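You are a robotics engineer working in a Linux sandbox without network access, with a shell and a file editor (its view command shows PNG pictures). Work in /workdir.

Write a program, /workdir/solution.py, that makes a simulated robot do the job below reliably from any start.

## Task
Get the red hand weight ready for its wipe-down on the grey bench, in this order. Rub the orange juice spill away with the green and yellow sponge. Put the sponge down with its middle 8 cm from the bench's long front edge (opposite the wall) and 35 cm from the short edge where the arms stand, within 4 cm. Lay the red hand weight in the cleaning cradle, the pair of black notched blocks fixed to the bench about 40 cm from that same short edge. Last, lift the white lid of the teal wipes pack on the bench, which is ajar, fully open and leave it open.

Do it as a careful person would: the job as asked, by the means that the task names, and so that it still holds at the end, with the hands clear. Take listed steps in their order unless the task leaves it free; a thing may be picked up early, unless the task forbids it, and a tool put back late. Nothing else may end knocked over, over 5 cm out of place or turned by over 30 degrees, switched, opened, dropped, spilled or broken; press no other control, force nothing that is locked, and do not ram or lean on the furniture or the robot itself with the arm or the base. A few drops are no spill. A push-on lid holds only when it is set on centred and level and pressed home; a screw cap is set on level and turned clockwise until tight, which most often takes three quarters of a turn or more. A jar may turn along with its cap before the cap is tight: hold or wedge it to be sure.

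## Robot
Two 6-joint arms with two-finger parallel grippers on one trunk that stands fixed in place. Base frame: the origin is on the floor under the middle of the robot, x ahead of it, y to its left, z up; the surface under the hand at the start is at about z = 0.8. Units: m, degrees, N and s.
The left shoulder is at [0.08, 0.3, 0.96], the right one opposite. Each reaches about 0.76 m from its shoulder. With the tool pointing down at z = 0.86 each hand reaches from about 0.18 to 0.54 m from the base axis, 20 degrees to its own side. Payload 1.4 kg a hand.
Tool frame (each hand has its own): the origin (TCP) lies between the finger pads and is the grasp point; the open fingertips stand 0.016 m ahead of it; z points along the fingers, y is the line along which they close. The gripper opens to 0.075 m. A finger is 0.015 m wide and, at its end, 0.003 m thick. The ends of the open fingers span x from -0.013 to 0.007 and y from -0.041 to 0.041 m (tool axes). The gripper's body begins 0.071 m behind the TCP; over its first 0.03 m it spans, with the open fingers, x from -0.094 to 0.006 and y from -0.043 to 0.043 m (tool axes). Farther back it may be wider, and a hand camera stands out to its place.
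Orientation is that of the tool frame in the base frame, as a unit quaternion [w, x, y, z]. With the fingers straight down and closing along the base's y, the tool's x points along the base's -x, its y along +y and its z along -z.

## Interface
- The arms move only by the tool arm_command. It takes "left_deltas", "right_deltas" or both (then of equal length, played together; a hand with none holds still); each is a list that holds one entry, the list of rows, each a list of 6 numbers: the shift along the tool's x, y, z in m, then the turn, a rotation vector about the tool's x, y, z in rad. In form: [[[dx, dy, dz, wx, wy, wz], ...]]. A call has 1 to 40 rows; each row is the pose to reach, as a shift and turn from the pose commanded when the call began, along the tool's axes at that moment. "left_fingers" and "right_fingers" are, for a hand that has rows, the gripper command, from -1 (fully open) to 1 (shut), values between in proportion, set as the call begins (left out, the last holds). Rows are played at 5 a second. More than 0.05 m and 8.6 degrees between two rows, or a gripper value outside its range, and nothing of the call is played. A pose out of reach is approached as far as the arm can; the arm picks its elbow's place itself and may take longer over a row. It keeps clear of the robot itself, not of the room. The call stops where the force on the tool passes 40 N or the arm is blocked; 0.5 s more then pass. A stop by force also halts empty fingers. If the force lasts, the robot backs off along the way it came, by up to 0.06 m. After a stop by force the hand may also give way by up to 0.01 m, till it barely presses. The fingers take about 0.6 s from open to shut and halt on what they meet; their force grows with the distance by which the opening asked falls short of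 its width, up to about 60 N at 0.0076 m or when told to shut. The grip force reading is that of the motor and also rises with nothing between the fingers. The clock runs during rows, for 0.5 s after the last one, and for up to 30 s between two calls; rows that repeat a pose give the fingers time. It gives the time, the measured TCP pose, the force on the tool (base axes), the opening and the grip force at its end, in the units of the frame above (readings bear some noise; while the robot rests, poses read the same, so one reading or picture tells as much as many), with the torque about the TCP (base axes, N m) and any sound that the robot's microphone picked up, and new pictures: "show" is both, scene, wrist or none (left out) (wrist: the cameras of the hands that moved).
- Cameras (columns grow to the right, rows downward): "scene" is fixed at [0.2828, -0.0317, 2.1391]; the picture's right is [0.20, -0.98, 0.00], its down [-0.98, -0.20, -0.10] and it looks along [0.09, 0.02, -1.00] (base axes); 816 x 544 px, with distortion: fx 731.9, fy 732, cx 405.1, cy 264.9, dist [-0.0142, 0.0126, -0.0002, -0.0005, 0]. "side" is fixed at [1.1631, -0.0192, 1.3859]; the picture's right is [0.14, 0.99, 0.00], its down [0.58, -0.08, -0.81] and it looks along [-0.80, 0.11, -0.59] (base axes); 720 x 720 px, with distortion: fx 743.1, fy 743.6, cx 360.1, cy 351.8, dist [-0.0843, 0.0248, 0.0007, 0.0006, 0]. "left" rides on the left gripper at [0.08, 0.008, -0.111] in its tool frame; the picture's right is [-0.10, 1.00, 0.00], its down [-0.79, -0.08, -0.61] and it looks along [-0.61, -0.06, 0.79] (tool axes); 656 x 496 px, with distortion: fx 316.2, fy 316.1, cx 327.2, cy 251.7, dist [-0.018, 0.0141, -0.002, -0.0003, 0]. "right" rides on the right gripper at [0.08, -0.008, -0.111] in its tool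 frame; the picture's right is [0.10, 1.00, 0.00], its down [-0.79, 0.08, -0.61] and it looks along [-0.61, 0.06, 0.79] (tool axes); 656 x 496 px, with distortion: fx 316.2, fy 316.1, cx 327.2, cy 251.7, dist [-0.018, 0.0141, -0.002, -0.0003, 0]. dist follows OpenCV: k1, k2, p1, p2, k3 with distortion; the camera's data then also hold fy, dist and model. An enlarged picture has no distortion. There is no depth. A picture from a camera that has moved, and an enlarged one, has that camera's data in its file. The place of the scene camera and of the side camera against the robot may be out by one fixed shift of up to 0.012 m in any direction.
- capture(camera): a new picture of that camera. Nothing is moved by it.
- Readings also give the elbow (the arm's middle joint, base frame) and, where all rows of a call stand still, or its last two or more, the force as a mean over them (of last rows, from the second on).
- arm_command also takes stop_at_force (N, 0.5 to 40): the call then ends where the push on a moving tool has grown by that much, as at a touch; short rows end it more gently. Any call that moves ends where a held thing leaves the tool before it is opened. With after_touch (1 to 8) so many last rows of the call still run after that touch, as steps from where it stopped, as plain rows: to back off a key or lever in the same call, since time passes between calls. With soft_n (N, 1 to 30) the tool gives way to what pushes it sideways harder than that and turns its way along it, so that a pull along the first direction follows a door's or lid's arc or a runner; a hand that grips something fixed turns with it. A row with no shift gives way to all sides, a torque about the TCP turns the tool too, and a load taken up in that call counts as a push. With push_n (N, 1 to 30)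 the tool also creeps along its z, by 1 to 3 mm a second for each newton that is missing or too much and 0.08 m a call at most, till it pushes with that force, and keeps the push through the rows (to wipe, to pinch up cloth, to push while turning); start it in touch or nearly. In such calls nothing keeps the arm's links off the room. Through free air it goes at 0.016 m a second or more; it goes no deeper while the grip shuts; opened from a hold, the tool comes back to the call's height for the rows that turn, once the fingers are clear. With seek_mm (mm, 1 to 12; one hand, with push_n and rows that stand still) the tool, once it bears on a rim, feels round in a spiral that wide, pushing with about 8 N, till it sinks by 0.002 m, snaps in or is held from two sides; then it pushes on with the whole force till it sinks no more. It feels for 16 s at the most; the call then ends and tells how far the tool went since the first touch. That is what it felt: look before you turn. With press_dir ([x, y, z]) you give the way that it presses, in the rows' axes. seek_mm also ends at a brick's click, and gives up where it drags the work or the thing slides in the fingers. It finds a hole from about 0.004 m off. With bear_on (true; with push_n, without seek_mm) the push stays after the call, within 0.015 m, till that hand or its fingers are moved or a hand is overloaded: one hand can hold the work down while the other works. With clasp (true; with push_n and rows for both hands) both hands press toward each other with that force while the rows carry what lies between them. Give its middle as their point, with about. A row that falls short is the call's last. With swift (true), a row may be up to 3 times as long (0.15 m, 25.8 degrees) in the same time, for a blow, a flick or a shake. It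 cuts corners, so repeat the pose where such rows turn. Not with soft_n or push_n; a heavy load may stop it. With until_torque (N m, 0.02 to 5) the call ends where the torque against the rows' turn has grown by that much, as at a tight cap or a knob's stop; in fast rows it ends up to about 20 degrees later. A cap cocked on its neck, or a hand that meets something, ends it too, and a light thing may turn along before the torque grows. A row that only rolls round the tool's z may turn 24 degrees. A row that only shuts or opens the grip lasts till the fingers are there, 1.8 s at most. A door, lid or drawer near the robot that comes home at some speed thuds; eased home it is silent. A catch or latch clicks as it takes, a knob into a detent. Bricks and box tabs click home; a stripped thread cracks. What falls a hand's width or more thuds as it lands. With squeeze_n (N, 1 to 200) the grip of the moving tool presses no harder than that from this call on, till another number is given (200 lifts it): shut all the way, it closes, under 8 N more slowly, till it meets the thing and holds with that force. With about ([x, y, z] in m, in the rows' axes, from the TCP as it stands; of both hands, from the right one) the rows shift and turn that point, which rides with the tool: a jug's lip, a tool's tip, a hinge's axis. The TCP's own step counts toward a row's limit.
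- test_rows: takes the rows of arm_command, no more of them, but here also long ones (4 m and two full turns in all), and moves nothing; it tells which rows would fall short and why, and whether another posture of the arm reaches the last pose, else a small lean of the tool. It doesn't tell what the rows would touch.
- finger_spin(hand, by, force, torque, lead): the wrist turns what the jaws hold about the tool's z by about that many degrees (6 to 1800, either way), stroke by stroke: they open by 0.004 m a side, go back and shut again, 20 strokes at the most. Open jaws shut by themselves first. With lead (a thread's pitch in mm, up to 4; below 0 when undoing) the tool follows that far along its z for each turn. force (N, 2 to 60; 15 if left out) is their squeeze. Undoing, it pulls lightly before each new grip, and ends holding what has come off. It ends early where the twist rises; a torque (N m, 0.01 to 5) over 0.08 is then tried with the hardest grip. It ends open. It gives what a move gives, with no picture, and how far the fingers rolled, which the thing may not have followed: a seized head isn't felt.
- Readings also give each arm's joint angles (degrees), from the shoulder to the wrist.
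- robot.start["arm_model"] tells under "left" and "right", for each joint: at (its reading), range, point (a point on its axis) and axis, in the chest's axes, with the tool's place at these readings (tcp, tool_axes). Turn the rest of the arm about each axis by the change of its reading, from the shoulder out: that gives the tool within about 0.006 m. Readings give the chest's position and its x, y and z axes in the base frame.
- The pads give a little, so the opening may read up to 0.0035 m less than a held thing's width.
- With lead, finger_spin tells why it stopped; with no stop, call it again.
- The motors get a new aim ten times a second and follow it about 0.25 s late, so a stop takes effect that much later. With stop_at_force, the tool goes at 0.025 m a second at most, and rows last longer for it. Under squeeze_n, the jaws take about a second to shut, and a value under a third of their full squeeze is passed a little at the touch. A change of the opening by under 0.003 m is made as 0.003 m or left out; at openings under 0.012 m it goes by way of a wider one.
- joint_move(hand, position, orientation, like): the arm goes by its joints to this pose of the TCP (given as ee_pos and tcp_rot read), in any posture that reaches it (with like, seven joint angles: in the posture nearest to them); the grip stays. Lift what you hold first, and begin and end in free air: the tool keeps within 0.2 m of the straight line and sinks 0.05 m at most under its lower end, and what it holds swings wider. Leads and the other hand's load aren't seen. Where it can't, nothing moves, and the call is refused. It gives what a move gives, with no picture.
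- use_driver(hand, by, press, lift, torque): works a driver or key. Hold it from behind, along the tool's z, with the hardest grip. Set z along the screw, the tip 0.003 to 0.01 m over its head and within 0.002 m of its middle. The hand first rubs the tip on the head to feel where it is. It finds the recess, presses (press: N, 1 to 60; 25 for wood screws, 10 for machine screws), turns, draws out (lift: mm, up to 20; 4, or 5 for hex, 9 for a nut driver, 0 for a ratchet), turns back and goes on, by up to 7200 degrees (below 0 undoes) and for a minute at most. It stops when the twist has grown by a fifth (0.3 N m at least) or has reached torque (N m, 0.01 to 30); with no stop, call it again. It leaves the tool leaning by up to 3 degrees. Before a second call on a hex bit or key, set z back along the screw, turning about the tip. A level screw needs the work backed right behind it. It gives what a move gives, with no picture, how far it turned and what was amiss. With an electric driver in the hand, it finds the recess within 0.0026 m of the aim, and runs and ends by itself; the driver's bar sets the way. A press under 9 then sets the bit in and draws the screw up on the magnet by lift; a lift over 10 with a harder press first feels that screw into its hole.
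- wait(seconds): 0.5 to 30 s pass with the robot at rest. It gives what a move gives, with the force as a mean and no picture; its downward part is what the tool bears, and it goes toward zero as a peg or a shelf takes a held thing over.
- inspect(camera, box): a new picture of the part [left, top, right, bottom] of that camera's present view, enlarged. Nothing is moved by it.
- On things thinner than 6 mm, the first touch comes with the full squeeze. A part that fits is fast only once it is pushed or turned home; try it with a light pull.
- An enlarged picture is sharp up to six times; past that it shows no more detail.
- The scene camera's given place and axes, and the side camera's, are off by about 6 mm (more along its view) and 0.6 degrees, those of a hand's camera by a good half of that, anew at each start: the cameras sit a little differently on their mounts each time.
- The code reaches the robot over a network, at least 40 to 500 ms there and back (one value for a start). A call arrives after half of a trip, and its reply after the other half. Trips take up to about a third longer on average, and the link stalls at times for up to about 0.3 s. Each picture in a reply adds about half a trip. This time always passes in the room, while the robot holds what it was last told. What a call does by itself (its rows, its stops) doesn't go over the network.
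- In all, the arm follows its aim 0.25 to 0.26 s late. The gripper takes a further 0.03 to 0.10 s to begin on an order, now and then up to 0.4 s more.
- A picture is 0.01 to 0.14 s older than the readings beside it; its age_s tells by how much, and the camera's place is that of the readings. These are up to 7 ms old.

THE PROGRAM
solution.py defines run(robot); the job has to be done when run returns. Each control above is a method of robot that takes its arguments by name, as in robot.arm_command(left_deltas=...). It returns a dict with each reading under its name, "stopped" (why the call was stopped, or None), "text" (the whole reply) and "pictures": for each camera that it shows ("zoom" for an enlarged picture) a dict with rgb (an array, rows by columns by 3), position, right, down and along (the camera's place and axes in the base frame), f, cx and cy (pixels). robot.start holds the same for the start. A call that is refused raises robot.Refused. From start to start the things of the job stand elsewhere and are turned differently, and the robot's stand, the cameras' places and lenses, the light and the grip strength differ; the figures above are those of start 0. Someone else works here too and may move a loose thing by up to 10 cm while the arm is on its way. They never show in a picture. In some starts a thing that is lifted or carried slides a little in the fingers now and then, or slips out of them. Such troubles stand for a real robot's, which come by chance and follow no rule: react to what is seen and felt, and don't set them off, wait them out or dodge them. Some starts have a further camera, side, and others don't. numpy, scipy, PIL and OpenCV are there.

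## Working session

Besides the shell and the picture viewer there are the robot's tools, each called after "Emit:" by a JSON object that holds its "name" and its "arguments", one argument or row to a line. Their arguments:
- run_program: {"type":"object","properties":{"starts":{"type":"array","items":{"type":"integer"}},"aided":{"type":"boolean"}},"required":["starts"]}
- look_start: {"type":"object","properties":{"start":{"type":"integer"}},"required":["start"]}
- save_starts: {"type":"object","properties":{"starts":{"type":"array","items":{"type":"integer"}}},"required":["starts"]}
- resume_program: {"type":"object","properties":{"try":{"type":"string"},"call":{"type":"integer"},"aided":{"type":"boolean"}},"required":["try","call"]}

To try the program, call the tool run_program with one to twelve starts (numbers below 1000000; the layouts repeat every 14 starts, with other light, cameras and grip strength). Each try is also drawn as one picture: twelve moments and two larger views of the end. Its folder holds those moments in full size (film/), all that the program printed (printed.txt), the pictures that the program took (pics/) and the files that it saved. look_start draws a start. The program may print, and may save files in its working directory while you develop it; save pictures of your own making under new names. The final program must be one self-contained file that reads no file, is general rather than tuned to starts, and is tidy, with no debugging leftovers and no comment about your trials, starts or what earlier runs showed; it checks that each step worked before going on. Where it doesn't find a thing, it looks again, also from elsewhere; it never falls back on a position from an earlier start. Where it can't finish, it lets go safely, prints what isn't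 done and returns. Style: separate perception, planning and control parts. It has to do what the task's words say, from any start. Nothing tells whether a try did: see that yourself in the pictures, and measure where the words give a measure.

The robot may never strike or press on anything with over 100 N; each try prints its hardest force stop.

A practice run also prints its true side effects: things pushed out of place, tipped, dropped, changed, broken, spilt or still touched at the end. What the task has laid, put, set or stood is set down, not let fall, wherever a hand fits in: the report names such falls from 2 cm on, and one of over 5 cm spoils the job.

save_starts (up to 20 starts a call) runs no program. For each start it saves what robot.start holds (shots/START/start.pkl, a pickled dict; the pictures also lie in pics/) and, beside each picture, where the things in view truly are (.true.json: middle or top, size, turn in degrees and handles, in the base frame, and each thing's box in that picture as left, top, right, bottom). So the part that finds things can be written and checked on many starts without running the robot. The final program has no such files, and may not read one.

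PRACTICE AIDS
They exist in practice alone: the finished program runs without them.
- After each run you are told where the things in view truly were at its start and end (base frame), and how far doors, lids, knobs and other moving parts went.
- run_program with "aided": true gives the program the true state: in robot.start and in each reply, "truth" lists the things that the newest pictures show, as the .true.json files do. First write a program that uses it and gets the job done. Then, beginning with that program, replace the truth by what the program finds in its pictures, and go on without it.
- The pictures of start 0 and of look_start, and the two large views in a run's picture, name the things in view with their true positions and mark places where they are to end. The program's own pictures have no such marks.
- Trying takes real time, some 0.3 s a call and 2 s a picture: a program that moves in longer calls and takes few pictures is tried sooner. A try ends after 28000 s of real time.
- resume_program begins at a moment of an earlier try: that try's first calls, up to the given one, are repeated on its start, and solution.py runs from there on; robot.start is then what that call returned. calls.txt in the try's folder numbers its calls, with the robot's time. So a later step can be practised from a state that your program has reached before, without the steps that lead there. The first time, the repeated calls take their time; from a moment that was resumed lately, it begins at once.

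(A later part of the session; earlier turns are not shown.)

```bash
cd /workdir; ls; wc -l src/*; cat dev/build.sh; cat src/a_geom.py src/b_see.py
```

```text
dev
pics
runs
shots
solution.py
src
src_v1
start0
  160 src/a_geom.py
  100 src/b_see.py
  257 src/c_find.py
  355 src/d_plan.py
  197 src/e_arm.py
  262 src/f_job.py
   59 src/x_ctl0.py
   14 src/x_e1.py
   28 src/x_e2.py
   45 src/x_e3.py
   43 src/x_e4.py
   29 src/x_e5.py
   27 src/x_e6.py
   41 src/x_reg.py
   67 src/z_dev.py
 1684 total
cd /workdir; cat src/a_geom.py src/b_see.py src/c_find.py src/d_plan.py src/e_arm.py src/f_job.py $([ "$1" = final ] || echo src/z_dev.py) > solution.py; python3 -c "import ast;ast.parse(open('solution.py').read())"; wc -l solution.py
import itertools
import math
from dataclasses import dataclass, replace

import cv2
import numpy as np
from scipy.optimize import least_squares
from scipy.spatial.transform import Rotation

UP = np.array([0.0, 0.0, 1.0])
BENCH_Z = 0.8


# ---------------------------------------------------------------- geometry

def rot(axis, degrees):
    c, s = math.cos(math.radians(degrees)), math.sin(math.radians(degrees))
    if axis == "x":
        return np.array([[1, 0, 0], [0, c, -s], [0, s, c]])
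    if axis == "y":
        return np.array([[c, 0, s], [0, 1, 0], [-s, 0, c]])
    return np.array([[c, -s, 0], [s, c, 0], [0, 0, 1]])


def pose(position=(0, 0, 0), rotation=None):
    T = np.eye(4)
    T[:3, 3] = position
    if rotation is not None:
        T[:3, :3] = rotation
    return T


def level_pose(position, yaw):
    return pose(position, rot("z", yaw))


def inverse(T):
    return pose(-T[:3, :3].T @ T[:3, 3], T[:3, :3].T)


def apply(T, points):
    return np.asarray(points) @ T[:3, :3].T + T[:3, 3]


def shifted(T, shift):
    return pose(T[:3, 3] + shift, T[:3, :3])


def nudged(T, step):
    """T shifted by step[:3] and turned about its own origin by the rotation vector step[3:], in base axes."""
    return pose(T[:3, 3] + step[:3], cv2.Rodrigues(np.array(step[3:], float))[0] @ T[:3, :3])


def difference(A, B):
    """The step that nudges A onto B."""
    return np.r_[B[:3, 3] - A[:3, 3], Rotation.from_matrix(B[:3, :3] @ A[:3, :3].T).as_rotvec()]


def yaw_of(T):
    return math.degrees(math.atan2(T[1, 0], T[0, 0]))


def wrap(degrees, period=360.0):
    return (degrees + period / 2) % period - period / 2


def grid(xs, ys, zs):
    return np.array(list(itertools.product(xs, ys, zs)), float)


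def between(a, b, count):
    return np.linspace(np.asarray(a, float), np.asarray(b, float), count)


def tool_pose(position, heading, tilt, lean=0):
    """Fingers down, swung by tilt toward the heading, then by lean about the heading's line."""
    return pose(position, rot("z", heading) @ rot("x", lean) @ rot("y", 180 - tilt))


def backed(T, distance):
    """The tool pose T drawn back along its fingers."""
    return shifted(T, -distance * T[:3, 2])


class Kinematics:
    """Closed-form model of one arm. Joints: pan, shoulder, elbow, pitch, swing, roll (degrees).

    error is the step from the tool's pose as read to its pose among the things as the cameras place them."""

    SOFTNESS = np.array([0.72, 0.72, 0.72, 5.73, 5.73, 5.73])  # degrees per N m

    def __init__(self, start, side):
        model = start["arm_model"][side]
        chest = pose(start["chest position"], np.array(start["chest axes"]).T)
        p = apply(chest, model["point"])
        tool = chest @ pose(model["tcp"], np.array(model["tool_axes"]).T)
        swing_axis = chest[:3, :3] @ model["axis"][5]
        wrist = p[5] + swing_axis * ((p[6] - p[5]) @ swing_axis)
        self.base = np.array([p[0, 0], p[0, 1], p[1, 2]])
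        self.lead = np.linalg.norm(p[1] - self.base)
        self.upper, self.fore, self.drop = (np.linalg.norm(b - a) for a, b in ((p[1], p[3]), (p[3], p[4]), (p[4], wrist)))
        bend = math.degrees(math.acos((p[3] - p[1]) @ (p[4] - p[3]) / self.upper / self.fore))
        self.straight = model["at"][3] - bend
        self.tip = tool[:3, :3].T @ (tool[:3, 3] - wrist)
        span = np.array(model["range"])
        self.low = np.array([-140, span[1, 0], self.straight, span[4, 0], span[5, 0] - 90, span[6, 0]])
        self.high = np.array([140, span[1, 1], span[3, 1], span[4, 1], span[5, 1] - 90, span[6, 1]])
        self.error = np.zeros(6)

    def forward(self, q):
        slopes = np.radians([q[1], q[1] + q[2] - self.straight, q[1] + q[2] + q[3]])
        lengths = np.array([self.upper, self.fore, self.drop])
        wrist = self.base + rot("z", q[0]) @ [self.lead + lengths @ np.sin(slopes), 0, lengths @ np.cos(slopes)]
        R = rot("z", q[0]) @ rot("y", q[1] + q[2] + q[3]) @ rot("x", q[4]) @ rot("z", q[5])
        return pose(wrist + R @ self.tip, R)

    def solve(self, T):
        """Joint angles for a tool pose, and roughly how far (m) it lies within the arm's range."""
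        w = T[:3, 3] - T[:3, :3] @ self.tip - self.base
        pan = math.degrees(math.atan2(w[1], w[0]))
        M = rot("z", -pan) @ T[:3, :3]
        pitch = math.atan2(M[0, 2], M[2, 2]) % (2 * math.pi)
        out = math.hypot(w[0], w[1]) - self.lead - self.drop * math.sin(pitch)
        up = w[2] - self.drop * math.cos(pitch)
        cosine = (out ** 2 + up ** 2 - self.upper ** 2 - self.fore ** 2) / (2 * self.upper * self.fore)
        bend = math.acos(min(1.0, max(-1.0, cosine)))
        shoulder = math.atan2(out, up) - math.atan2(self.fore * math.sin(bend), self.upper + self.fore * math.cos(bend))
        shoulder, elbow = math.degrees(shoulder), math.degrees(bend) + self.straight
        swing = -math.degrees(math.asin(min(1.0, max(-1.0, M[1, 2]))))
        q = np.array([pan, shoulder, elbow, math.degrees(pitch) - shoulder - elbow, swing,
                      math.degrees(math.atan2(M[1, 0], M[1, 1]))])
        room = np.minimum(q - self.low, self.high - q)
        return q, min(self.upper + self.fore - math.hypot(out, up), 0.0015 * room.min() if bend else 0.0)

    def raised(self, q, z):
        """The posture q with the shoulder turned up until the TCP is at least at the height z."""
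        x, _, h = rot("z", -q[0]) @ (self.forward(q)[:3, 3] - self.base) - [self.lead, 0, 0]
        turn = math.asin(min(1.0, (z - self.base[2]) / math.hypot(x, h))) - math.atan2(h, x)
        return q - [0, max(0.0, math.degrees(turn)), 0, 0, 0, 0]

    def sag(self, q, load):
        """The turn of the joints' aim that makes up for a downward load (N) on the TCP."""
        height = self.forward(q)[2, 3]
        levers = np.array([self.forward(q + turn)[2, 3] - height for turn in np.eye(6)]) / math.radians(1)
        return self.SOFTNESS * levers * load

    def reach(self, T):
        return self.solve(nudged(T, -self.error))

    def place(self, q):
        return nudged(self.forward(q), self.error)

    def line(self, poses):
        """Postures along straight lines from the first pose through the others."""
        postures = []
        for A, B in zip(poses, poses[1:]):
            step = difference(A, B)
            shares = np.linspace(0, 1, 2 + int(np.linalg.norm(step[:3]) / 0.008))[1:]
            postures += [self.reach(nudged(A, share * step))[0] for share in shares]
        return postures


# ---------------------------------------------------------------- perception: pictures and outlines

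# name: hue range (degrees), least saturation, least chroma as a share of the bench's brightness
COLOURS = {
    "red": (-22, 13, 0.45, 0.20),
    "orange": (15, 42, 0.16, 0.14),
    "yellow": (36, 75, 0.33, 0.09),
    "green": (75, 165, 0.11, 0.06),
    "teal": (168, 202, 0.38, 0.20),
}


class View:
    """One picture, undistorted and white-balanced, with its camera."""

    def __init__(self, picture):
        axes = np.column_stack([picture["right"], picture["down"], picture["along"]])
        self.frame = pose(picture["position"], Rotation.from_matrix(axes).as_matrix())
        self.focal = np.array([picture["f"], picture.get("fy", picture["f"])], float)
        self.centre = np.array([picture["cx"], picture["cy"]], float)
        rgb = np.asarray(picture["rgb"], np.float32)
        self.valid = np.ones(rgb.shape[:2], np.uint8)
        if picture.get("dist") is not None:
            K = np.array([[self.focal[0], 0, self.centre[0]], [0, self.focal[1], self.centre[1]], [0, 0, 1]])
            maps = cv2.initUndistortRectifyMap(K, np.array(picture["dist"], float), None, K, rgb.shape[1::-1], cv2.CV_32FC1)
            rgb = cv2.remap(rgb, *maps, cv2.INTER_LINEAR, borderMode=cv2.BORDER_REPLICATE)
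            self.valid = cv2.remap(self.valid, *maps, cv2.INTER_NEAREST)
        rgb = cv2.GaussianBlur(rgb, (0, 0), 0.9)
        sample = rgb[::4, ::4].reshape(-1, 3)
        grey = sample[np.ptp(sample, axis=1) < 0.3 * sample.max(axis=1)]
        level = grey.mean(axis=1)
        low, high = np.percentile(level, [70, 92])
        self.rgb = rgb / np.median(grey[(level >= low) & (level <= high)], axis=0).astype(np.float32)
        self.hue, self.saturation, self.value = cv2.split(cv2.cvtColor(self.rgb, cv2.COLOR_RGB2HSV))

    def project(self, points, frame=None):
        local = apply(inverse(self.frame if frame is None else frame), points)
        return local[..., :2] / np.maximum(local[..., 2:], 0.01) * self.focal + self.centre

    def on_plane(self, pixels, z):
        pixels = np.asarray(pixels, float)
        rays = np.concatenate([(pixels - self.centre) / self.focal, np.ones_like(pixels[..., :1])], -1) @ self.frame[:3, :3].T
        return self.frame[:3, 3] + rays * (z - self.frame[2, 3]) / np.minimum(rays[..., 2:], -1e-3)

    def mask(self, *colours):
        found = np.zeros(self.valid.shape, bool)
        for name in colours:
            if name == "black":
                found |= self.value < 0.42
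                continue
            low, high, saturation, chroma = COLOURS[name]
            found |= (((self.hue - low) % 360 <= high - low) & (self.saturation > saturation)
                      & (self.saturation * self.value > chroma))
        return cv2.morphologyEx(found.astype(np.uint8) & self.valid, cv2.MORPH_OPEN, np.ones((3, 3), np.uint8))

    def paint(self, parts, frame=None):
        """The pixels that convex parts (arrays of points in the base frame) would cover."""
        canvas = np.zeros(self.valid.shape, np.uint8)
        for part in parts:
            corners = np.clip(self.project(part, frame), -1e4, 1e4)
            cv2.fillConvexPoly(canvas, cv2.convexHull(np.round(corners).astype(np.int32)), 1)
        return canvas


def grown(mask, pixels):
    return cv2.dilate(mask, cv2.getStructuringElement(cv2.MORPH_ELLIPSE, (2 * pixels + 1,) * 2))


def blobs(mask, least=25):
    """The mask's connected pieces with their holes filled, largest first."""
    contours = cv2.findContours(mask, cv2.RETR_EXTERNAL, cv2.CHAIN_APPROX_SIMPLE)[0]
    for contour in sorted(contours, key=cv2.contourArea, reverse=True):
        if cv2.contourArea(contour) >= least:
            yield cv2.drawContours(np.zeros_like(mask), [contour], -1, 1, cv2.FILLED)


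def outline(view, mask, hidden=None, most=220):
    """Points on the mask's border, but for those where the picture ends or something stands in front."""
    blind = 1 - view.valid
    blind[[0, -1]] = 1
    blind[:, [0, -1]] = 1
    blind = grown(blind if hidden is None else blind | hidden, 3)
    contours = cv2.findContours(mask, cv2.RETR_EXTERNAL, cv2.CHAIN_APPROX_NONE)[0]
    points = np.vstack([c[:, 0] for c in contours] + [np.zeros((0, 2), int)])
    points = points[blind[points[:, 1], points[:, 0]] == 0]
    return points[::len(points) // most + 1].astype(float)


def outline_misfit(view, points, parts, frame=None):
    """Signed distances (pixels) from outline points to the silhouette of convex parts."""
    distances = []
    for part in parts:
        corners = view.project(part, frame)
        corners = corners[cv2.convexHull(corners.astype(np.float32), returnPoints=False)[:, 0]]
        edges = np.roll(corners, -1, axis=0) - corners
        normals = edges[:, ::-1] * [1, -1] / (np.linalg.norm(edges, axis=1, keepdims=True) + 1e-9)
        distances.append((points @ normals.T - (corners * normals).sum(axis=1)).max(axis=1))
    return np.min(distances, axis=0) + 0.5
```

```bash
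cd /workdir; cat src/c_find.py
```

```text
# ---------------------------------------------------------------- perception: the things of the job

def ring(x, radius, corners):
    angles = np.arange(corners) * 2 * np.pi / corners
    return np.c_[np.full(corners, x), radius * np.cos(angles), radius * np.sin(angles)]


def slab(half_x, half_y, radius, heights):
    """Outlines of a rounded rectangle, in order, at each of the heights."""
    angles = np.radians([quarter + step for quarter in (0, 90, 180, 270) for step in (1, 23, 45, 67, 89)])
    way = np.c_[np.cos(angles), np.sin(angles)]
    flat = np.sign(way) * [half_x - radius, half_y - radius] + radius * way
    return np.vstack([np.c_[flat, np.full(len(flat), z)] for z in heights])


@dataclass(frozen=True, eq=False)
class Shape:
    """A thing's colours, its convex parts (x is its long way), its origin's height over the bench and its weight."""
    name: str
    colours: tuple
    parts: list
    rest: float = 0.0
    newtons: float = 0.0

    def at(self, T):
        return [apply(T, part) for part in self.parts]


HEAD = np.vstack([ring(0.046, 0.0255, 6), ring(0.0505, 0.03, 6), ring(0.078, 0.03, 6), ring(0.0826, 0.0255, 6)])
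HANDLE = np.vstack([ring(x, 0.015 - 1.2 * x * x, 12) for x in (-0.05, -0.025, 0, 0.025, 0.05)])
WEIGHT = Shape("weight", ("red",), [HEAD, HEAD * [-1, 1, 1], HANDLE], 0.026, 9.8)
SPONGE = Shape("sponge", ("green", "yellow"), [np.vstack([slab(0.045, 0.03, 0.008, [-0.014, 0.014]),
                                                          slab(0.043, 0.028, 0.007, [-0.016, 0.016])])], 0.016)
PACK = Shape("pack", ("teal",), [np.vstack([slab(0.08, 0.04, 0.01, [0.001]), slab(0.082, 0.055, 0.01, [0.01, 0.028]),
                                            slab(0.07, 0.04, 0.01, [0.044]),
                                            grid([-0.111, 0.111], [-0.058, 0.058], [0.0236])])])
RAMP = np.array([(x, y, z) for x in (0.061, 0.105) for y, z in ((0, 0), (0.014, 0.004), (0.051, 0.024), (0.065, 0.019), (0.065, 0))])
CRADLE = Shape("cradle", ("black",), [RAMP * [a, b, 1] for a in (1, -1) for b in (1, -1)]
               + [grid([0.061 * a, 0.105 * a], [-0.065, 0.065], [0, 0.004]) for a in (1, -1)])
CRADLE_SEAT = 0.004
HINGE = np.array([0.0, -0.037, 0.05])
LID_RIM = slab(0.054, 0.0365, 0.014, [0.003]) + [0, 0.0365, 0]
LID_AJAR, LID_OPEN = 30.0, 150.0
FINGER_EDGES = np.array([[(0.008, 0.0105, -0.03), (0.008, 0, 0.015)], [(-0.004, 0, 0.015), (-0.0105, 0, 0.008)],
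                         [(-0.0105, 0, 0.008), (-0.045, 0, -0.03)]])


def lid_pose(pack, angle):
    """The lid's frame: x along the hinge, y toward its tab."""
    return pack @ pose(HINGE, rot("x", angle))


def sample(image, pixels):
    """The image's values at an array of pixel positions."""
    flat = np.asarray(pixels, np.float32).reshape(-1, pixels.shape[-2], 2)
    values = cv2.remap(image, flat[..., 0], flat[..., 1], cv2.INTER_LINEAR, borderMode=cv2.BORDER_REPLICATE)
    return values.reshape(pixels.shape[:-1] + image.shape[2:])


def pixels_of(mask):
    return np.argwhere(mask)[:, ::-1]


def footprint(view, mask, z):
    """Middle, length, width and yaw of the rectangle round a mask, laid on the plane at z."""
    points = view.on_plane(cv2.convexHull(pixels_of(mask))[:, 0], z)[:, :2]
    middle, sides, yaw = cv2.minAreaRect(points.astype(np.float32))
    return np.array(middle), max(sides), min(sides), yaw if sides[0] > sides[1] else yaw + 90


def colour_mask(view, shape):
    return cv2.morphologyEx(view.mask(*shape.colours), cv2.MORPH_CLOSE, np.ones((5, 5), np.uint8))


def shape_outline(view, shape, mask, hidden=None):
    """The outline to fit a shape to; the pack's print and lid notch its mask, so only its hull counts."""
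    points = outline(view, mask, hidden)
    if shape is PACK and len(points):
        hull = cv2.convexHull(pixels_of(mask))
        points = points[[cv2.pointPolygonTest(hull, tuple(point), True) < 1.5 for point in points]]
    return points


def robust_fit(misfit, guess):
    for scale in (20, 1):
        guess = least_squares(misfit, guess, loss="soft_l1", f_scale=scale, x_scale=0.01, max_nfev=30).x
    return guess


def fit_on_plane(view, shape, mask, guess, hidden=None):
    """The pose, shifted and turned about the vertical from a guess, that best explains the mask, and its misfit (m)."""
    points = shape_outline(view, shape, mask, hidden)
    if len(points) < 25:
        return guess, math.inf
    pixel = np.linalg.norm(guess[:3, 3] - view.frame[:3, 3]) / view.focal[0]

    def moved(x):
        return nudged(guess, np.array([x[0], x[1], 0, 0, 0, x[2]]))

    def misfit(x):
        blur = x[3] / pixel
        return np.r_[outline_misfit(view, points, shape.at(moved(x))) - blur, x[:3] / [0.02, 0.02, 0.3], 4 * blur]

    x = robust_fit(misfit, np.zeros(4))
    return moved(x), np.percentile(abs(misfit(x)[:-4]), 75) * pixel


def find(view, shape, within):
    """The pose of a thing lying on the bench, or None. within(point) tells where it may be."""
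    length, width = np.ptp(np.vstack(shape.parts), axis=0)[:2]
    pieces = [(mask, footprint(view, mask, BENCH_Z + 0.025)[0]) for mask in blobs(colour_mask(view, shape), 100)]
    pieces = [piece for piece in pieces if within(piece[1])][:4]
    groups = [sum(mask for mask, b in pieces if np.linalg.norm(a - b) < 0.85 * length) for _, a in pieces[:1]]
    best, least = None, 0.0045
    for mask in [mask for mask, _ in pieces] + groups:
        middle, long, wide, yaw = footprint(view, mask, BENCH_Z + 0.025)
        if not (0.8 < long / length < 1.6 and 0.6 < wide / width < 1.9):
            continue
        for turn in (0, 90) if long < 1.3 * wide else (0,):
            T, misfit = fit_on_plane(view, shape, mask, level_pose([*middle, BENCH_Z + shape.rest], yaw + turn))
            if misfit < least:
                best, least = T, misfit
    return best


def find_cradle(view):
    """The nearest pair of empty black blocks side by side; the frame's y points toward the arms."""
    blocks = [(mask, *footprint(view, mask, BENCH_Z + 0.012)) for mask in blobs(view.mask("black"), 200)]
    blocks = [block for block in blocks if 0.11 < block[2] < 0.17 and 0.035 < block[3] < 0.075]
    found = []
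    for a, b in itertools.combinations(blocks, 2):
        apart = a[1] - b[1]
        if abs(np.linalg.norm(apart) - 0.166) < 0.02 and abs(wrap(a[4] - b[4], 180)) < 15:
            yaw = math.degrees(math.atan2(apart[1], apart[0])) % 180
            T, misfit = fit_on_plane(view, CRADLE, a[0] | b[0], level_pose([*(a[1] + b[1]) / 2, BENCH_Z], yaw))
            if misfit < 0.0045:
                found.append(T)
    return min(found, key=lambda T: T[0, 3], default=None)


def find_bench(view, cradle):
    """The bench's frame at the corner of its front and short edges: x along the front edge, y out over it."""
    frame = cradle @ pose(rotation=rot("z", -90))
    distances, corner = np.arange(0.15, 0.65, 0.003), []
    for outward, ends in (([-1, 0, 0], ([0, -0.2, 0], [0, 0.35, 0])), ([0, 1, 0], ([-0.3, 0, 0], [0.15, 0, 0]))):
        points = apply(frame, distances[:, None, None] * outward + between(*ends, 80))
        brightness = np.percentile(sample(view.value, view.project(points)), 60, axis=1)
        edges = [k for k in range(10, len(distances) - 10) if brightness[k:k + 10].max() < 0.72 < brightness[k - 10:k - 3].max()]
        if not edges:
            return None
        corner.append(distances[edges[0]] * np.array(outward))
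    return frame @ pose(sum(corner))


def facing_arms(pack):
    """The pack's pose with its y, the side where the lid gapes, toward the arms."""
    return level_pose(pack[:3, 3], yaw_of(pack) % 180)


def find_spill(view, within, covered):
    """Points round the juice on the bench, with its glint; none if it is clean. covered: parts that stand in the way."""
    free = 1 - grown(view.paint(covered), 3)
    juice = view.mask("orange") & free
    glint = (view.value > 1.45).astype(np.uint8) & free
    pieces = [piece for piece in blobs(grown(juice | glint, 1), 12) if (piece & juice).any()]
    rims = [view.on_plane(cv2.convexHull(pixels_of(piece))[:, 0], BENCH_Z) for piece in pieces]
    rims = [rim for rim in rims if within(rim.mean(axis=0)) and 0.004 < np.ptp(rim, axis=0).max() < 0.2]
    return np.vstack([rim for rim in rims if np.linalg.norm(rim.mean(axis=0) - rims[0].mean(axis=0)) < 0.1] + [np.zeros((0, 3))])


def measure_lid(view, pack):
    """The lid's angle: the one at which its rim runs along the strongest edges of the picture."""
    angles = np.arange(0.0, LID_OPEN + 7, 2)
    rim = np.vstack([between(a, b, 1 + int(np.linalg.norm(b - a) / 0.002)) for a, b in zip(LID_RIM, np.roll(LID_RIM, -1, axis=0))])
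    rim = rim[rim[:, 1] > 0.02]
    outward = np.sign(rim - [0, 0.035, 0.003]) * (abs(rim - [0, 0.035, 0]) > [0.042, 0.027, 1])
    image = np.log(view.rgb + 0.1)
    strength = []
    for angle in angles:
        inside, outside = (sample(image, view.project(apply(lid_pose(pack, angle), rim + d * outward))) for d in (-0.002, 0.002))
        strength.append(np.minimum(np.linalg.norm(inside - outside, axis=1), 0.35).mean())
    return angles[np.argmax(strength)], strength


def find_mount(view, tool, width):
    """The hand camera's true place in the tool frame, from the open fingers' edges, and how clear these were."""
    mount = inverse(tool) @ view.frame
    points, normals = [], []
    for side in (1, -1):
        edges = (FINGER_EDGES + [0, width / 2, 0]) * [1, side, 1]
        inside = view.project(edges.mean(axis=(0, 1)), mount)
        for a, b in edges:
            start, end = view.project(np.array([a, b]), mount)
            normal = (end - start)[::-1] * [1, -1] / np.linalg.norm(end - start)
            count = 2 + int(np.linalg.norm(end - start) / 4)
            points.append(between(a, b, count))
            normals += [normal * np.sign(normal @ (start - inside))] * count
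    points, normals = np.vstack(points), np.array(normals)
    brightness = np.log(view.value + 0.1)
    shift = np.zeros(3)
    for step, reach in ((0.0015, 9), (0.0004, 4)):
        shifts = shift + step * grid(*[range(-reach, reach + 1)] * 3)
        pixels = view.project(points - shifts[:, None], mount)
        contrast = np.clip(sample(brightness, pixels + 2 * normals) - sample(brightness, pixels - 2 * normals), -0.1, 0.6).mean(axis=1)
        shift = shifts[contrast.argmax()]
    return shifted(mount, shift), contrast.max()


def hand_mask(view, tool, width):
    """The pixels that the dark fingers and gripper body take up."""
    parts = [grid([-0.1, 0.012], [side * (width / 2 - 0.008), side * (width / 2 + 0.04)], [-0.08, 0.022]) for side in (1, -1)]
    parts.append(grid([-0.1, 0.01], [-0.08, 0.08], [-0.1, -0.05]))
    dark = (view.value < 0.55) & (view.saturation * view.value < 0.1)
    return grown(dark.astype(np.uint8) & view.paint([apply(tool, part) for part in parts]), 2)


def mask_near(view, shape, T, pixels):
    """The pieces of the thing's colour that lie mostly within so many pixels of where it is expected."""
    expected = grown(view.paint(shape.at(T)), pixels)
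    pieces = [piece for piece in blobs(colour_mask(view, shape), 100) if (piece & expected).sum() > 0.4 * piece.sum()]
    return sum(pieces, np.zeros_like(expected))


def register(view, tool, width, shape, T, tilt_doubt):
    """The step from the believed to the true tool pose, seen by the hand camera against a thing at T; or None."""
    mount = inverse(tool) @ view.frame
    points = shape_outline(view, shape, mask_near(view, shape, T, 50), hand_mask(view, tool, width))
    if len(points) < 40:
        return None
    spread = np.array([0.012, 0.012, 0.01, tilt_doubt, tilt_doubt, 0.05])
    blur = 2.5 if shape is PACK else 1.0
    best, least = None, 2.5
    for roll in (0, 20, 40) if shape is WEIGHT else (0,):
        parts = shape.at(T @ pose(rotation=rot("x", roll)))

        def misfit(step):
            return outline_misfit(view, points, parts, nudged(tool, step) @ mount) / blur

        def tempered(step, scale):
            distances = misfit(step)
            return np.r_[distances / (1 + (distances / scale) ** 2) ** 0.25 * math.sqrt(30 / len(points)), step / spread]

        step = np.zeros(6)
        for scale in (20, 1):
            step = least_squares(tempered, step, x_scale=spread, max_nfev=30, args=(scale,)).x
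        rest = np.percentile(abs(misfit(step)), 70)
        if rest < least and np.all(abs(step) < [0.045, 0.045, 0.03, 0.16, 0.16, 0.3]):
            best, least = step, rest
    return best


def has_moved(before, now, shape, T):
    """Whether a fixed camera shows a thing's colours near its place where it showed none before."""
    fresh = now.mask(*shape.colours) & (1 - grown(before.mask(*COLOURS), 2)) & grown(now.paint(shape.at(T)), 65)
    return fresh.sum() > 130
```

```bash
cd /workdir; cat src/d_plan.py
```

```text
# ---------------------------------------------------------------- planning

SPONGE_GOAL = np.array([0.35, -0.08, SPONGE.rest])
SEAT = pose([0, 0, CRADLE_SEAT + WEIGHT.rest])
OPEN, AROUND_HANDLE, OFF_HANDLE, ON_SPONGE, SHUT = 0.075, 0.06, 0.044, 0.038, 0.0
SPONGE_TOP = grid(np.linspace(-0.045, 0.045, 4), [-0.03, 0, 0.03], [0.004])
MOVE_TILTS, MOVE_LEANS = range(-10, 36, 9), (-12, 0, 12)
HOVER = 0.045
LEAST_EASE, GOOD_EASE = 0.1, 0.48


@dataclass
class Scene:
    """Where things are. things maps each loose shape that lies on the bench to its pose."""
    bench: np.ndarray
    cradle: np.ndarray
    things: dict
    spill: np.ndarray
    lid: float = LID_AJAR

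    def on_bench(self, point, margin=0.0):
        x, y, _ = apply(inverse(self.bench), [point[0], point[1], BENCH_Z])
        return margin < x < 0.7 and -0.62 < y < -margin

    def sponge_goal(self):
        return apply(self.bench, SPONGE_GOAL)

    def with_thing(self, shape, T):
        return replace(self, things={**self.things, shape: T})

    def without(self, shape):
        return replace(self, things={other: T for other, T in self.things.items() if other is not shape})


@dataclass
class Plan:
    """Tool poses and how easy they are: 1 is well within reach and clear of everything, 0 is just impossible."""
    ease: float = -math.inf
    poses: tuple = ()
    opening: float = OPEN
    hold: np.ndarray = None
    tilt: float = 0.0
    lean: float = 0.0
    then: "Plan" = None


def easiest(plans):
    return max(plans, key=lambda plan: plan.ease, default=Plan())


def hand_points(width):
    """Points over the hand's surface, in the tool frame."""
    fingers = np.vstack([between((x0, width / 2 + y0, 0.016), (x1, width / 2 + y1, -0.06), 7)
                         for x0, x1 in ((0.007, 0.007), (-0.005, -0.08)) for y0, y1 in ((0, 0), (0.003, 0.033))])
    body = grid(np.linspace(-0.094, 0.006, 4), np.linspace(-1, 1, 4) * max(0.045, width / 2 + 0.033), [-0.065, -0.1])
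    wrist = grid([-0.09, 0], [-0.045, 0.045], [-0.15, -0.2])
    camera = apply(pose([0.08, 0, -0.111], rot("y", -38)), grid([-0.013, 0.013], [-0.021, 0, 0.021], [-0.025, 0.003]))
    return np.vstack([fingers, fingers * [1, -1, 1], body, wrist, camera])


class Boxes:
    """Boxes round parts, each given as a frame and points in it."""

    def __init__(self, parts):
        self.frames = np.array([inverse(T @ pose((part.min(axis=0) + part.max(axis=0)) / 2)) for T, part in parts])
        self.halves = np.array([np.ptp(part, axis=0) / 2 for _, part in parts])

    def clearance(self, points):
        """Each point's distance from the nearest box, below zero inside it."""
        beyond = abs(points @ self.frames[:, :3, :3].transpose(0, 2, 1) + self.frames[:, None, :3, 3]) - self.halves[:, None]
        return (np.linalg.norm(np.maximum(beyond, 0), axis=2) + np.minimum(beyond.max(axis=2), 0)).min(axis=0)


def room_of(scene, without=None):
    """What stands on the bench. The parts of the bench beyond the job count as cluttered."""
    parts = [(scene.cradle, grid([-0.6, -0.21], [-0.6, 0.42], [0, 0.125])),
             (scene.cradle, grid([-0.6, -0.125], [-0.6, 0], [0, 0.02])),
             (scene.cradle, grid([-0.6, 0.14], [-0.6, -0.11], [0, 0.125]))]
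    parts += [(scene.cradle, part) for part in CRADLE.parts]
    parts += [(T, part) for shape, T in scene.things.items() if shape is not without for part in shape.parts]
    if without is not PACK:
        parts.append((lid_pose(scene.things[PACK], scene.lid), grid([-0.055, 0.055], [0, 0.083], [-0.002, 0.008])))
    return Boxes(parts)


def ease_of(arm, room, poses, points):
    """Points far behind the fingertips need more room, as the hand's angle is uncertain; the tips may graze the bench."""
    ease = 1.0
    for T in poses:
        ease = min(ease, arm.reach(T)[1] / 0.025)
        if ease < 0:
            return ease - 1
    behind = np.maximum(0.016 - points[:, 2], 0)
    for T in poses:
        placed = apply(T, points)
        gaps = np.minimum(room.clearance(placed), placed[:, 2] - BENCH_Z + np.maximum(0.006 - 0.1 * behind, 0))
        ease = min(ease, (gaps / (0.01 + 0.07 * behind)).min())
    return ease


def plan_route(arm, room, start, end, points):
    """Postures from start to end that pass over everything, no higher than is needed."""

    def gap(postures):
        placed = np.vstack([apply(arm.place(q), points) for q in postures])
        return min(room.clearance(placed).min(), placed[:, 2].min() - BENCH_Z)

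    straight = list(between(start, end, 30))
    margin = 0.035 if abs(end - start).max() > 25 else np.clip(gap([start, end]) - 0.003, 0.005, 0.035)
    if gap(straight) > margin:
        return straight
    for height in BENCH_Z + np.arange(0.07, 0.31, 0.015):
        over = [arm.raised(q, height) for q in straight]
        if gap(over) > 0.035:
            break
    return [start] + over + [end]


def above(T, height):
    return shifted(T, height * UP)


def far_view(grasp):
    return above(shifted(grasp, 0.02 * grasp[:3, 0] - 0.075 * grasp[:3, 2]), 0.035)


def near_view(grasp):
    return backed(grasp, 0.06)


def taking(grasp):
    return grasp, near_view(grasp), far_view(grasp), above(grasp, HOVER)


def putting(place):
    return place, backed(place, 0.06), above(place, HOVER)


def detour(arm, posture, T):
    """A small cost for the turning of joints that it takes to get to T."""
    return abs(arm.reach(T)[0] - posture).max() / 1500


def bearing(arm, point):
    return math.degrees(math.atan2(point[1] - arm.base[1], point[0] - arm.base[0]))


def facing(arm, T):
    """A plain posture with the hand over the place of T."""
    return arm.reach(tool_pose(T[:3, 3], bearing(arm, T[:3, 3]), 25))[0]


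# The sponge is taken across its width, the hand tilted as far as the spill's distance calls for.

def sponge_grip(tilt, twist=0, lean=0):
    return tool_pose([-0.02 * tilt / 45, 0, 0.007], twist, tilt, lean)


def plan_wipe(arm, scene, hold):
    """Sideways strokes, to and fro in three lanes, that carry the sponge past the juice on all sides."""
    room, grip = room_of(scene, SPONGE), inverse(hold)
    points = np.vstack([hand_points(ON_SPONGE), apply(hold, SPONGE_TOP)])
    plans = []
    for turn, overlap in itertools.product(range(-60, 61, 12), (0.025, 0.015, 0.005)):
        frame = level_pose([0, 0, BENCH_Z + SPONGE.rest], bearing(arm, scene.spill.mean(axis=0)) + turn)
        spill = apply(inverse(frame), scene.spill)[:, :2]
        middle = (spill.min(axis=0) + spill.max(axis=0)) / 2
        u, v = np.maximum(np.ptp(spill, axis=0) / 2 - [0.045, 0.03] + [0.8 * overlap, 1.4 * overlap], [0.003, 0.025])
        strokes = [(0, 1), (0, -1), (0, 1), (1, 1), (1, -1), (1, 1), (-1, 1), (-1, -1), (-1, 1), (0, 1), (0, -1), (0, 0)]
        poses = [frame @ pose([middle[0] + a * u, middle[1] + b * v, 0]) @ grip for a, b in strokes]
        ease = ease_of(arm, room, [poses[k] for k in (3, 4, 6, 7)] + [above(poses[0], HOVER)], points)
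        plans.append(Plan(ease - 15 * (0.025 - overlap) - abs(turn) / 1000, poses))
    return easiest(plans)


def plan_sponge_put(arm, scene, hold, point):
    room, points = room_of(scene, SPONGE), hand_points(OPEN)
    points = np.vstack([points, apply(hold, SPONGE_TOP)])
    plans = []
    for turn, short in itertools.product(range(-48, 49, 12), (0, 0.01)):
        T = level_pose(point, bearing(arm, point) + turn) @ pose([-short, 0, 0]) @ inverse(hold)
        plans.append(Plan(ease_of(arm, room, [T, above(T, HOVER)], points) - abs(turn) / 600 - 15 * short, [T]))
    return easiest(plans)


def sponge_tilts(arm, scene):
    """For each tilt of the hand, how easy the rest of the sponge's work is with it."""
    eases = {}
    for tilt in range(10, 46, 5):
        hold = inverse(sponge_grip(tilt))
        eases[tilt] = plan_sponge_put(arm, scene, hold, scene.sponge_goal()).ease
        if len(scene.spill):
            eases[tilt] = min(eases[tilt], plan_wipe(arm, scene, hold).ease)
    return eases


def plan_sponge_grasp(arm, scene, posture, tilts):
    room, points, plans = room_of(scene, SPONGE), hand_points(OPEN), []
    for (tilt, later), flip in itertools.product(tilts.items(), (0, 180)):
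        for twist, lean in itertools.product((0, -7, 7), (0, -5, 5, -10, 10)) if later > 0 else ():
            T = above(scene.things[SPONGE], abs(lean) * 0.0004) @ level_pose([0, 0, 0], flip) @ sponge_grip(tilt, twist, lean)
            ease = min(later, ease_of(arm, room, taking(T), points))
            cost = abs(twist) / 50 + abs(lean) / 80 + tilt / 500 + detour(arm, posture, T)
            plans.append(Plan(ease - cost, [T], hold=inverse(sponge_grip(tilt))))
    return easiest(plans)


def plan_sponge_turn(arm, scene, posture, tilts):
    """A push with shut fingers on one end of the sponge's near side that swings it round to where it can be taken."""
    sponge, room, plans = scene.things[SPONGE], room_of(scene, SPONGE), []
    outward = bearing(arm, sponge[:3, 3])
    frame = level_pose(sponge[:3, 3], outward + wrap(yaw_of(sponge) + 90 - outward, 180))
    for end, angle in itertools.product((1, -1), (35, 50, 65)):
        pivot = frame @ pose([0, -0.024 * end, 0])
        after = pivot @ level_pose([0, 0, 0], -0.8 * end * angle) @ inverse(pivot) @ sponge
        if not scene.on_bench(after[:3, 3], 0.025) or room.clearance(apply(after, SPONGE_TOP)).min() < 0:
            continue
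        grasp = plan_sponge_grasp(arm, scene.with_thing(SPONGE, after), posture, tilts)
        for tilt in (15, 25, 35, 45):
            touch = np.array([-0.034 - 0.016 * math.sin(math.radians(tilt)), 0.057 * end, 0.008])
            poses = [pivot @ tool_pose(touch - [0.012, 0, 0], 0, tilt)]
            poses += [pivot @ tool_pose(rot("z", -end * a) @ touch, -end * a / 2, tilt) for a in np.linspace(0, angle, 8)]
            ease = ease_of(arm, room, poses[::4] + list(taking(poses[0])), hand_points(SHUT))
            plans.append(Plan(min(ease, grasp.ease) - angle / 500, poses, then=grasp))
    return easiest(plans)


def plan_sponge(arm, scene, posture):
    """A grasp of the sponge, or else a push that turns it, with the grasp that can then follow."""
    tilts = sponge_tilts(arm, scene)
    grasp = plan_sponge_grasp(arm, scene, posture, tilts)
    turn = Plan() if grasp.ease > GOOD_EASE else plan_sponge_turn(arm, scene, posture, tilts)
    return turn if turn.ease > max(LEAST_EASE, grasp.ease + 0.2) else grasp


def sponge_sweep(arm, scene, plan):
    """Points that the hand and the sponge pass through in all the work that begins with this plan."""
    grasp = plan.then or plan
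    held = [grasp.poses[0], *plan_sponge_put(arm, scene, grasp.hold, scene.sponge_goal()).poses]
    if len(scene.spill):
        held += plan_wipe(arm, scene, grasp.hold).poses
    return np.vstack([apply(T, hand_points(OPEN)) for T in [*taking(grasp.poses[0]), *plan.poses[::2], *held]]
                     + [apply(T @ grasp.hold, SPONGE_TOP) for T in held])


# The weight is taken by its handle: the hand's tilt along it stays, its lean round it is free.

def weight_grip(T, flip, tilt, lean):
    return backed(level_pose(T[:3, 3], yaw_of(T) + flip) @ tool_pose([0, 0, 0], 0, tilt, lean), 0.002)


def weight_puts(arm, scene, target, tilt, leans):
    room, points = room_of(scene, WEIGHT), hand_points(OFF_HANDLE)
    places = [(lean, weight_grip(target, flip, tilt, lean)) for flip in (0, 180) for lean in leans]
    return [Plan(ease_of(arm, room, putting(T), points), [T], tilt=tilt, lean=lean) for lean, T in places]


def cradle_puts(arm, scene):
    """For each tilt of the hand, the ways to lay the weight in the cradle."""
    return {tilt: weight_puts(arm, scene, scene.cradle @ SEAT, tilt, range(-55, 56, 5)) for tilt in range(-10, 36, 5)}


def flattest(puts, lean):
    """The easiest of these ways for a weight taken with that lean, preferring one that lays it on a flat of its heads."""
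    return easiest(replace(put, ease=put.ease - abs(wrap(put.lean - lean, 60)) / 200) for put in puts if put.ease > 0)


def weight_grasps(arm, scene, tilts, leans):
    """With much lean the fingers open less, or the lower one would meet the bench."""
    room, T = room_of(scene, WEIGHT), scene.things[WEIGHT]
    for lean in leans:
        opening = AROUND_HANDLE if abs(lean) < 28 else OFF_HANDLE
        points, cost = hand_points(opening), abs(lean) / 300 + 12 * (AROUND_HANDLE - opening)
        for flip, tilt in itertools.product((0, 180), tilts):
            grasp = weight_grip(T, flip, tilt, lean)
            ease = ease_of(arm, room, taking(grasp), points)
            if ease > 0:
                yield Plan(ease - cost, [grasp], opening, inverse(grasp) @ T, tilt, lean)


def plan_weight_grasp(arm, scene, posture, puts=None):
    """A grasp with which this arm can go on to the cradle; the poses are the grasp and the place."""
    puts = puts or cradle_puts(arm, scene)
    plans = []
    for grasp in weight_grasps(arm, scene, [tilt for tilt in puts if easiest(puts[tilt]).ease > 0], range(-54, 55, 6)):
        put = flattest(puts[grasp.tilt], grasp.lean)
        plans.append(replace(grasp, ease=min(grasp.ease, put.ease) - detour(arm, posture, grasp.poses[0]), poses=grasp.poses + put.poses))
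    return easiest(plans)


def plan_weight_move(arm, scene, posture, target, grasps=None):
    """A grasp with which this arm can lay the weight at the target; the poses are the grasp and the place."""
    plans = []
    for grasp in grasps or weight_grasps(arm, scene, MOVE_TILTS, MOVE_LEANS):
        put = easiest(weight_puts(arm, scene, target, grasp.tilt, [grasp.lean]))
        cost = detour(arm, posture, grasp.poses[0]) + detour(arm, arm.reach(grasp.poses[0])[0], put.poses[0])
        plans.append(replace(grasp, ease=min(grasp.ease, put.ease) - cost, poses=grasp.poses + put.poses))
    return easiest(plans)


def free_spots(scene, toward, keep_off):
    """Poses for the weight on bare bench, clear of the points keep_off; first those near to an arm and pointing at it.

    Places that would have the weight carried over the pack are left out."""
    room, body = room_of(scene, WEIGHT), grid(np.linspace(-0.083, 0.083, 6), [-0.03, 0.03], [-0.015])
    pack, ends = Boxes([(scene.things[PACK], PACK.parts[0])]), (scene.things[WEIGHT][:3, 3], apply(scene.cradle, SEAT[:3, 3]))
    middles = apply(scene.bench, grid(np.arange(0.05, 0.38, 0.02), np.arange(-0.51, -0.04, 0.02), [WEIGHT.rest]))
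    middles = [middle for middle in middles if all(pack.clearance(between(middle, end, 20)).min() > -0.01 for end in ends)]
    spots = itertools.product(middles, (0, 18, -18, 36, -36, 60, -60, 90))
    for middle, turn in sorted(spots, key=lambda spot: np.linalg.norm(spot[0] - toward.base) + abs(spot[1]) / 1500):
        T = level_pose(middle, bearing(toward, middle) + turn)
        points = apply(T, body)
        if (room.clearance(points).min() > 0.02 and all(scene.on_bench(point, 0.008) for point in points)
                and Boxes([(T, part) for part in WEIGHT.parts]).clearance(keep_off).min(initial=1) > 0.012):
            yield T


def plan_staging(giver, taker, scene, keep_off):
    """A move that lays the weight clear of the points keep_off, if it can be where the taker can bring it to the cradle.

    The plan's pose is the weight's new one; then is the taker's plan."""
    grasps = list(weight_grasps(giver, scene, MOVE_TILTS, MOVE_LEANS))
    puts, plans = cradle_puts(taker, scene), [Plan(then=Plan())]
    for target in itertools.islice(free_spots(scene, taker, keep_off), 120 if grasps else 0):
        move = plan_weight_move(giver, scene, facing(giver, scene.things[WEIGHT]), target, grasps)
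        if move.ease > LEAST_EASE:
            onward = plan_weight_grasp(taker, scene.with_thing(WEIGHT, target), facing(taker, target), puts)
            plans.append(Plan(move.ease, [target], then=onward))
            if min(move.ease, onward.ease) > GOOD_EASE + 0.1:
                break
    return max(plans, key=staging_merit)


def staging_merit(plan):
    return min(plan.ease, GOOD_EASE + 0.1) + np.clip(plan.then.ease, 0, GOOD_EASE + 0.1) / 2


# The lid is swung over by the tips of the shut fingers, slipped in under it.

def plan_lid(arm, scene):
    """Poses: a view of the pack, the way in under the lid, and the arc to its stop."""
    pack, plans = scene.things[PACK], []
    room = room_of(scene, PACK)
    for turn, tilt in itertools.product((0, -15, 15), (58, 50, 42)):
        heading = yaw_of(pack) - 90 + turn
        angles = np.linspace(18, LID_OPEN, 19)
        tips = [apply(lid_pose(pack, angle), [0, np.interp(angle, [60, 110], [0.058, 0.048]), 0]) for angle in angles]
        arc = [backed(tool_pose(tip, heading, swing), 0.016) for tip, swing in zip(tips, np.linspace(tilt, 35, len(tips)))]
        entry = shifted(arc[0], 0.035 * pack[:3, 1])
        poses = [above(shifted(arc[0], 0.075 * pack[:3, 1]), 0.03), entry] + arc
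        ease = ease_of(arm, room, poses[:2] + arc[::6] + [above(arc[-1], HOVER)], hand_points(SHUT))
        plans.append(Plan(ease - abs(turn) / 100 - (58 - tilt) / 80, poses))
    return easiest(plans)
```

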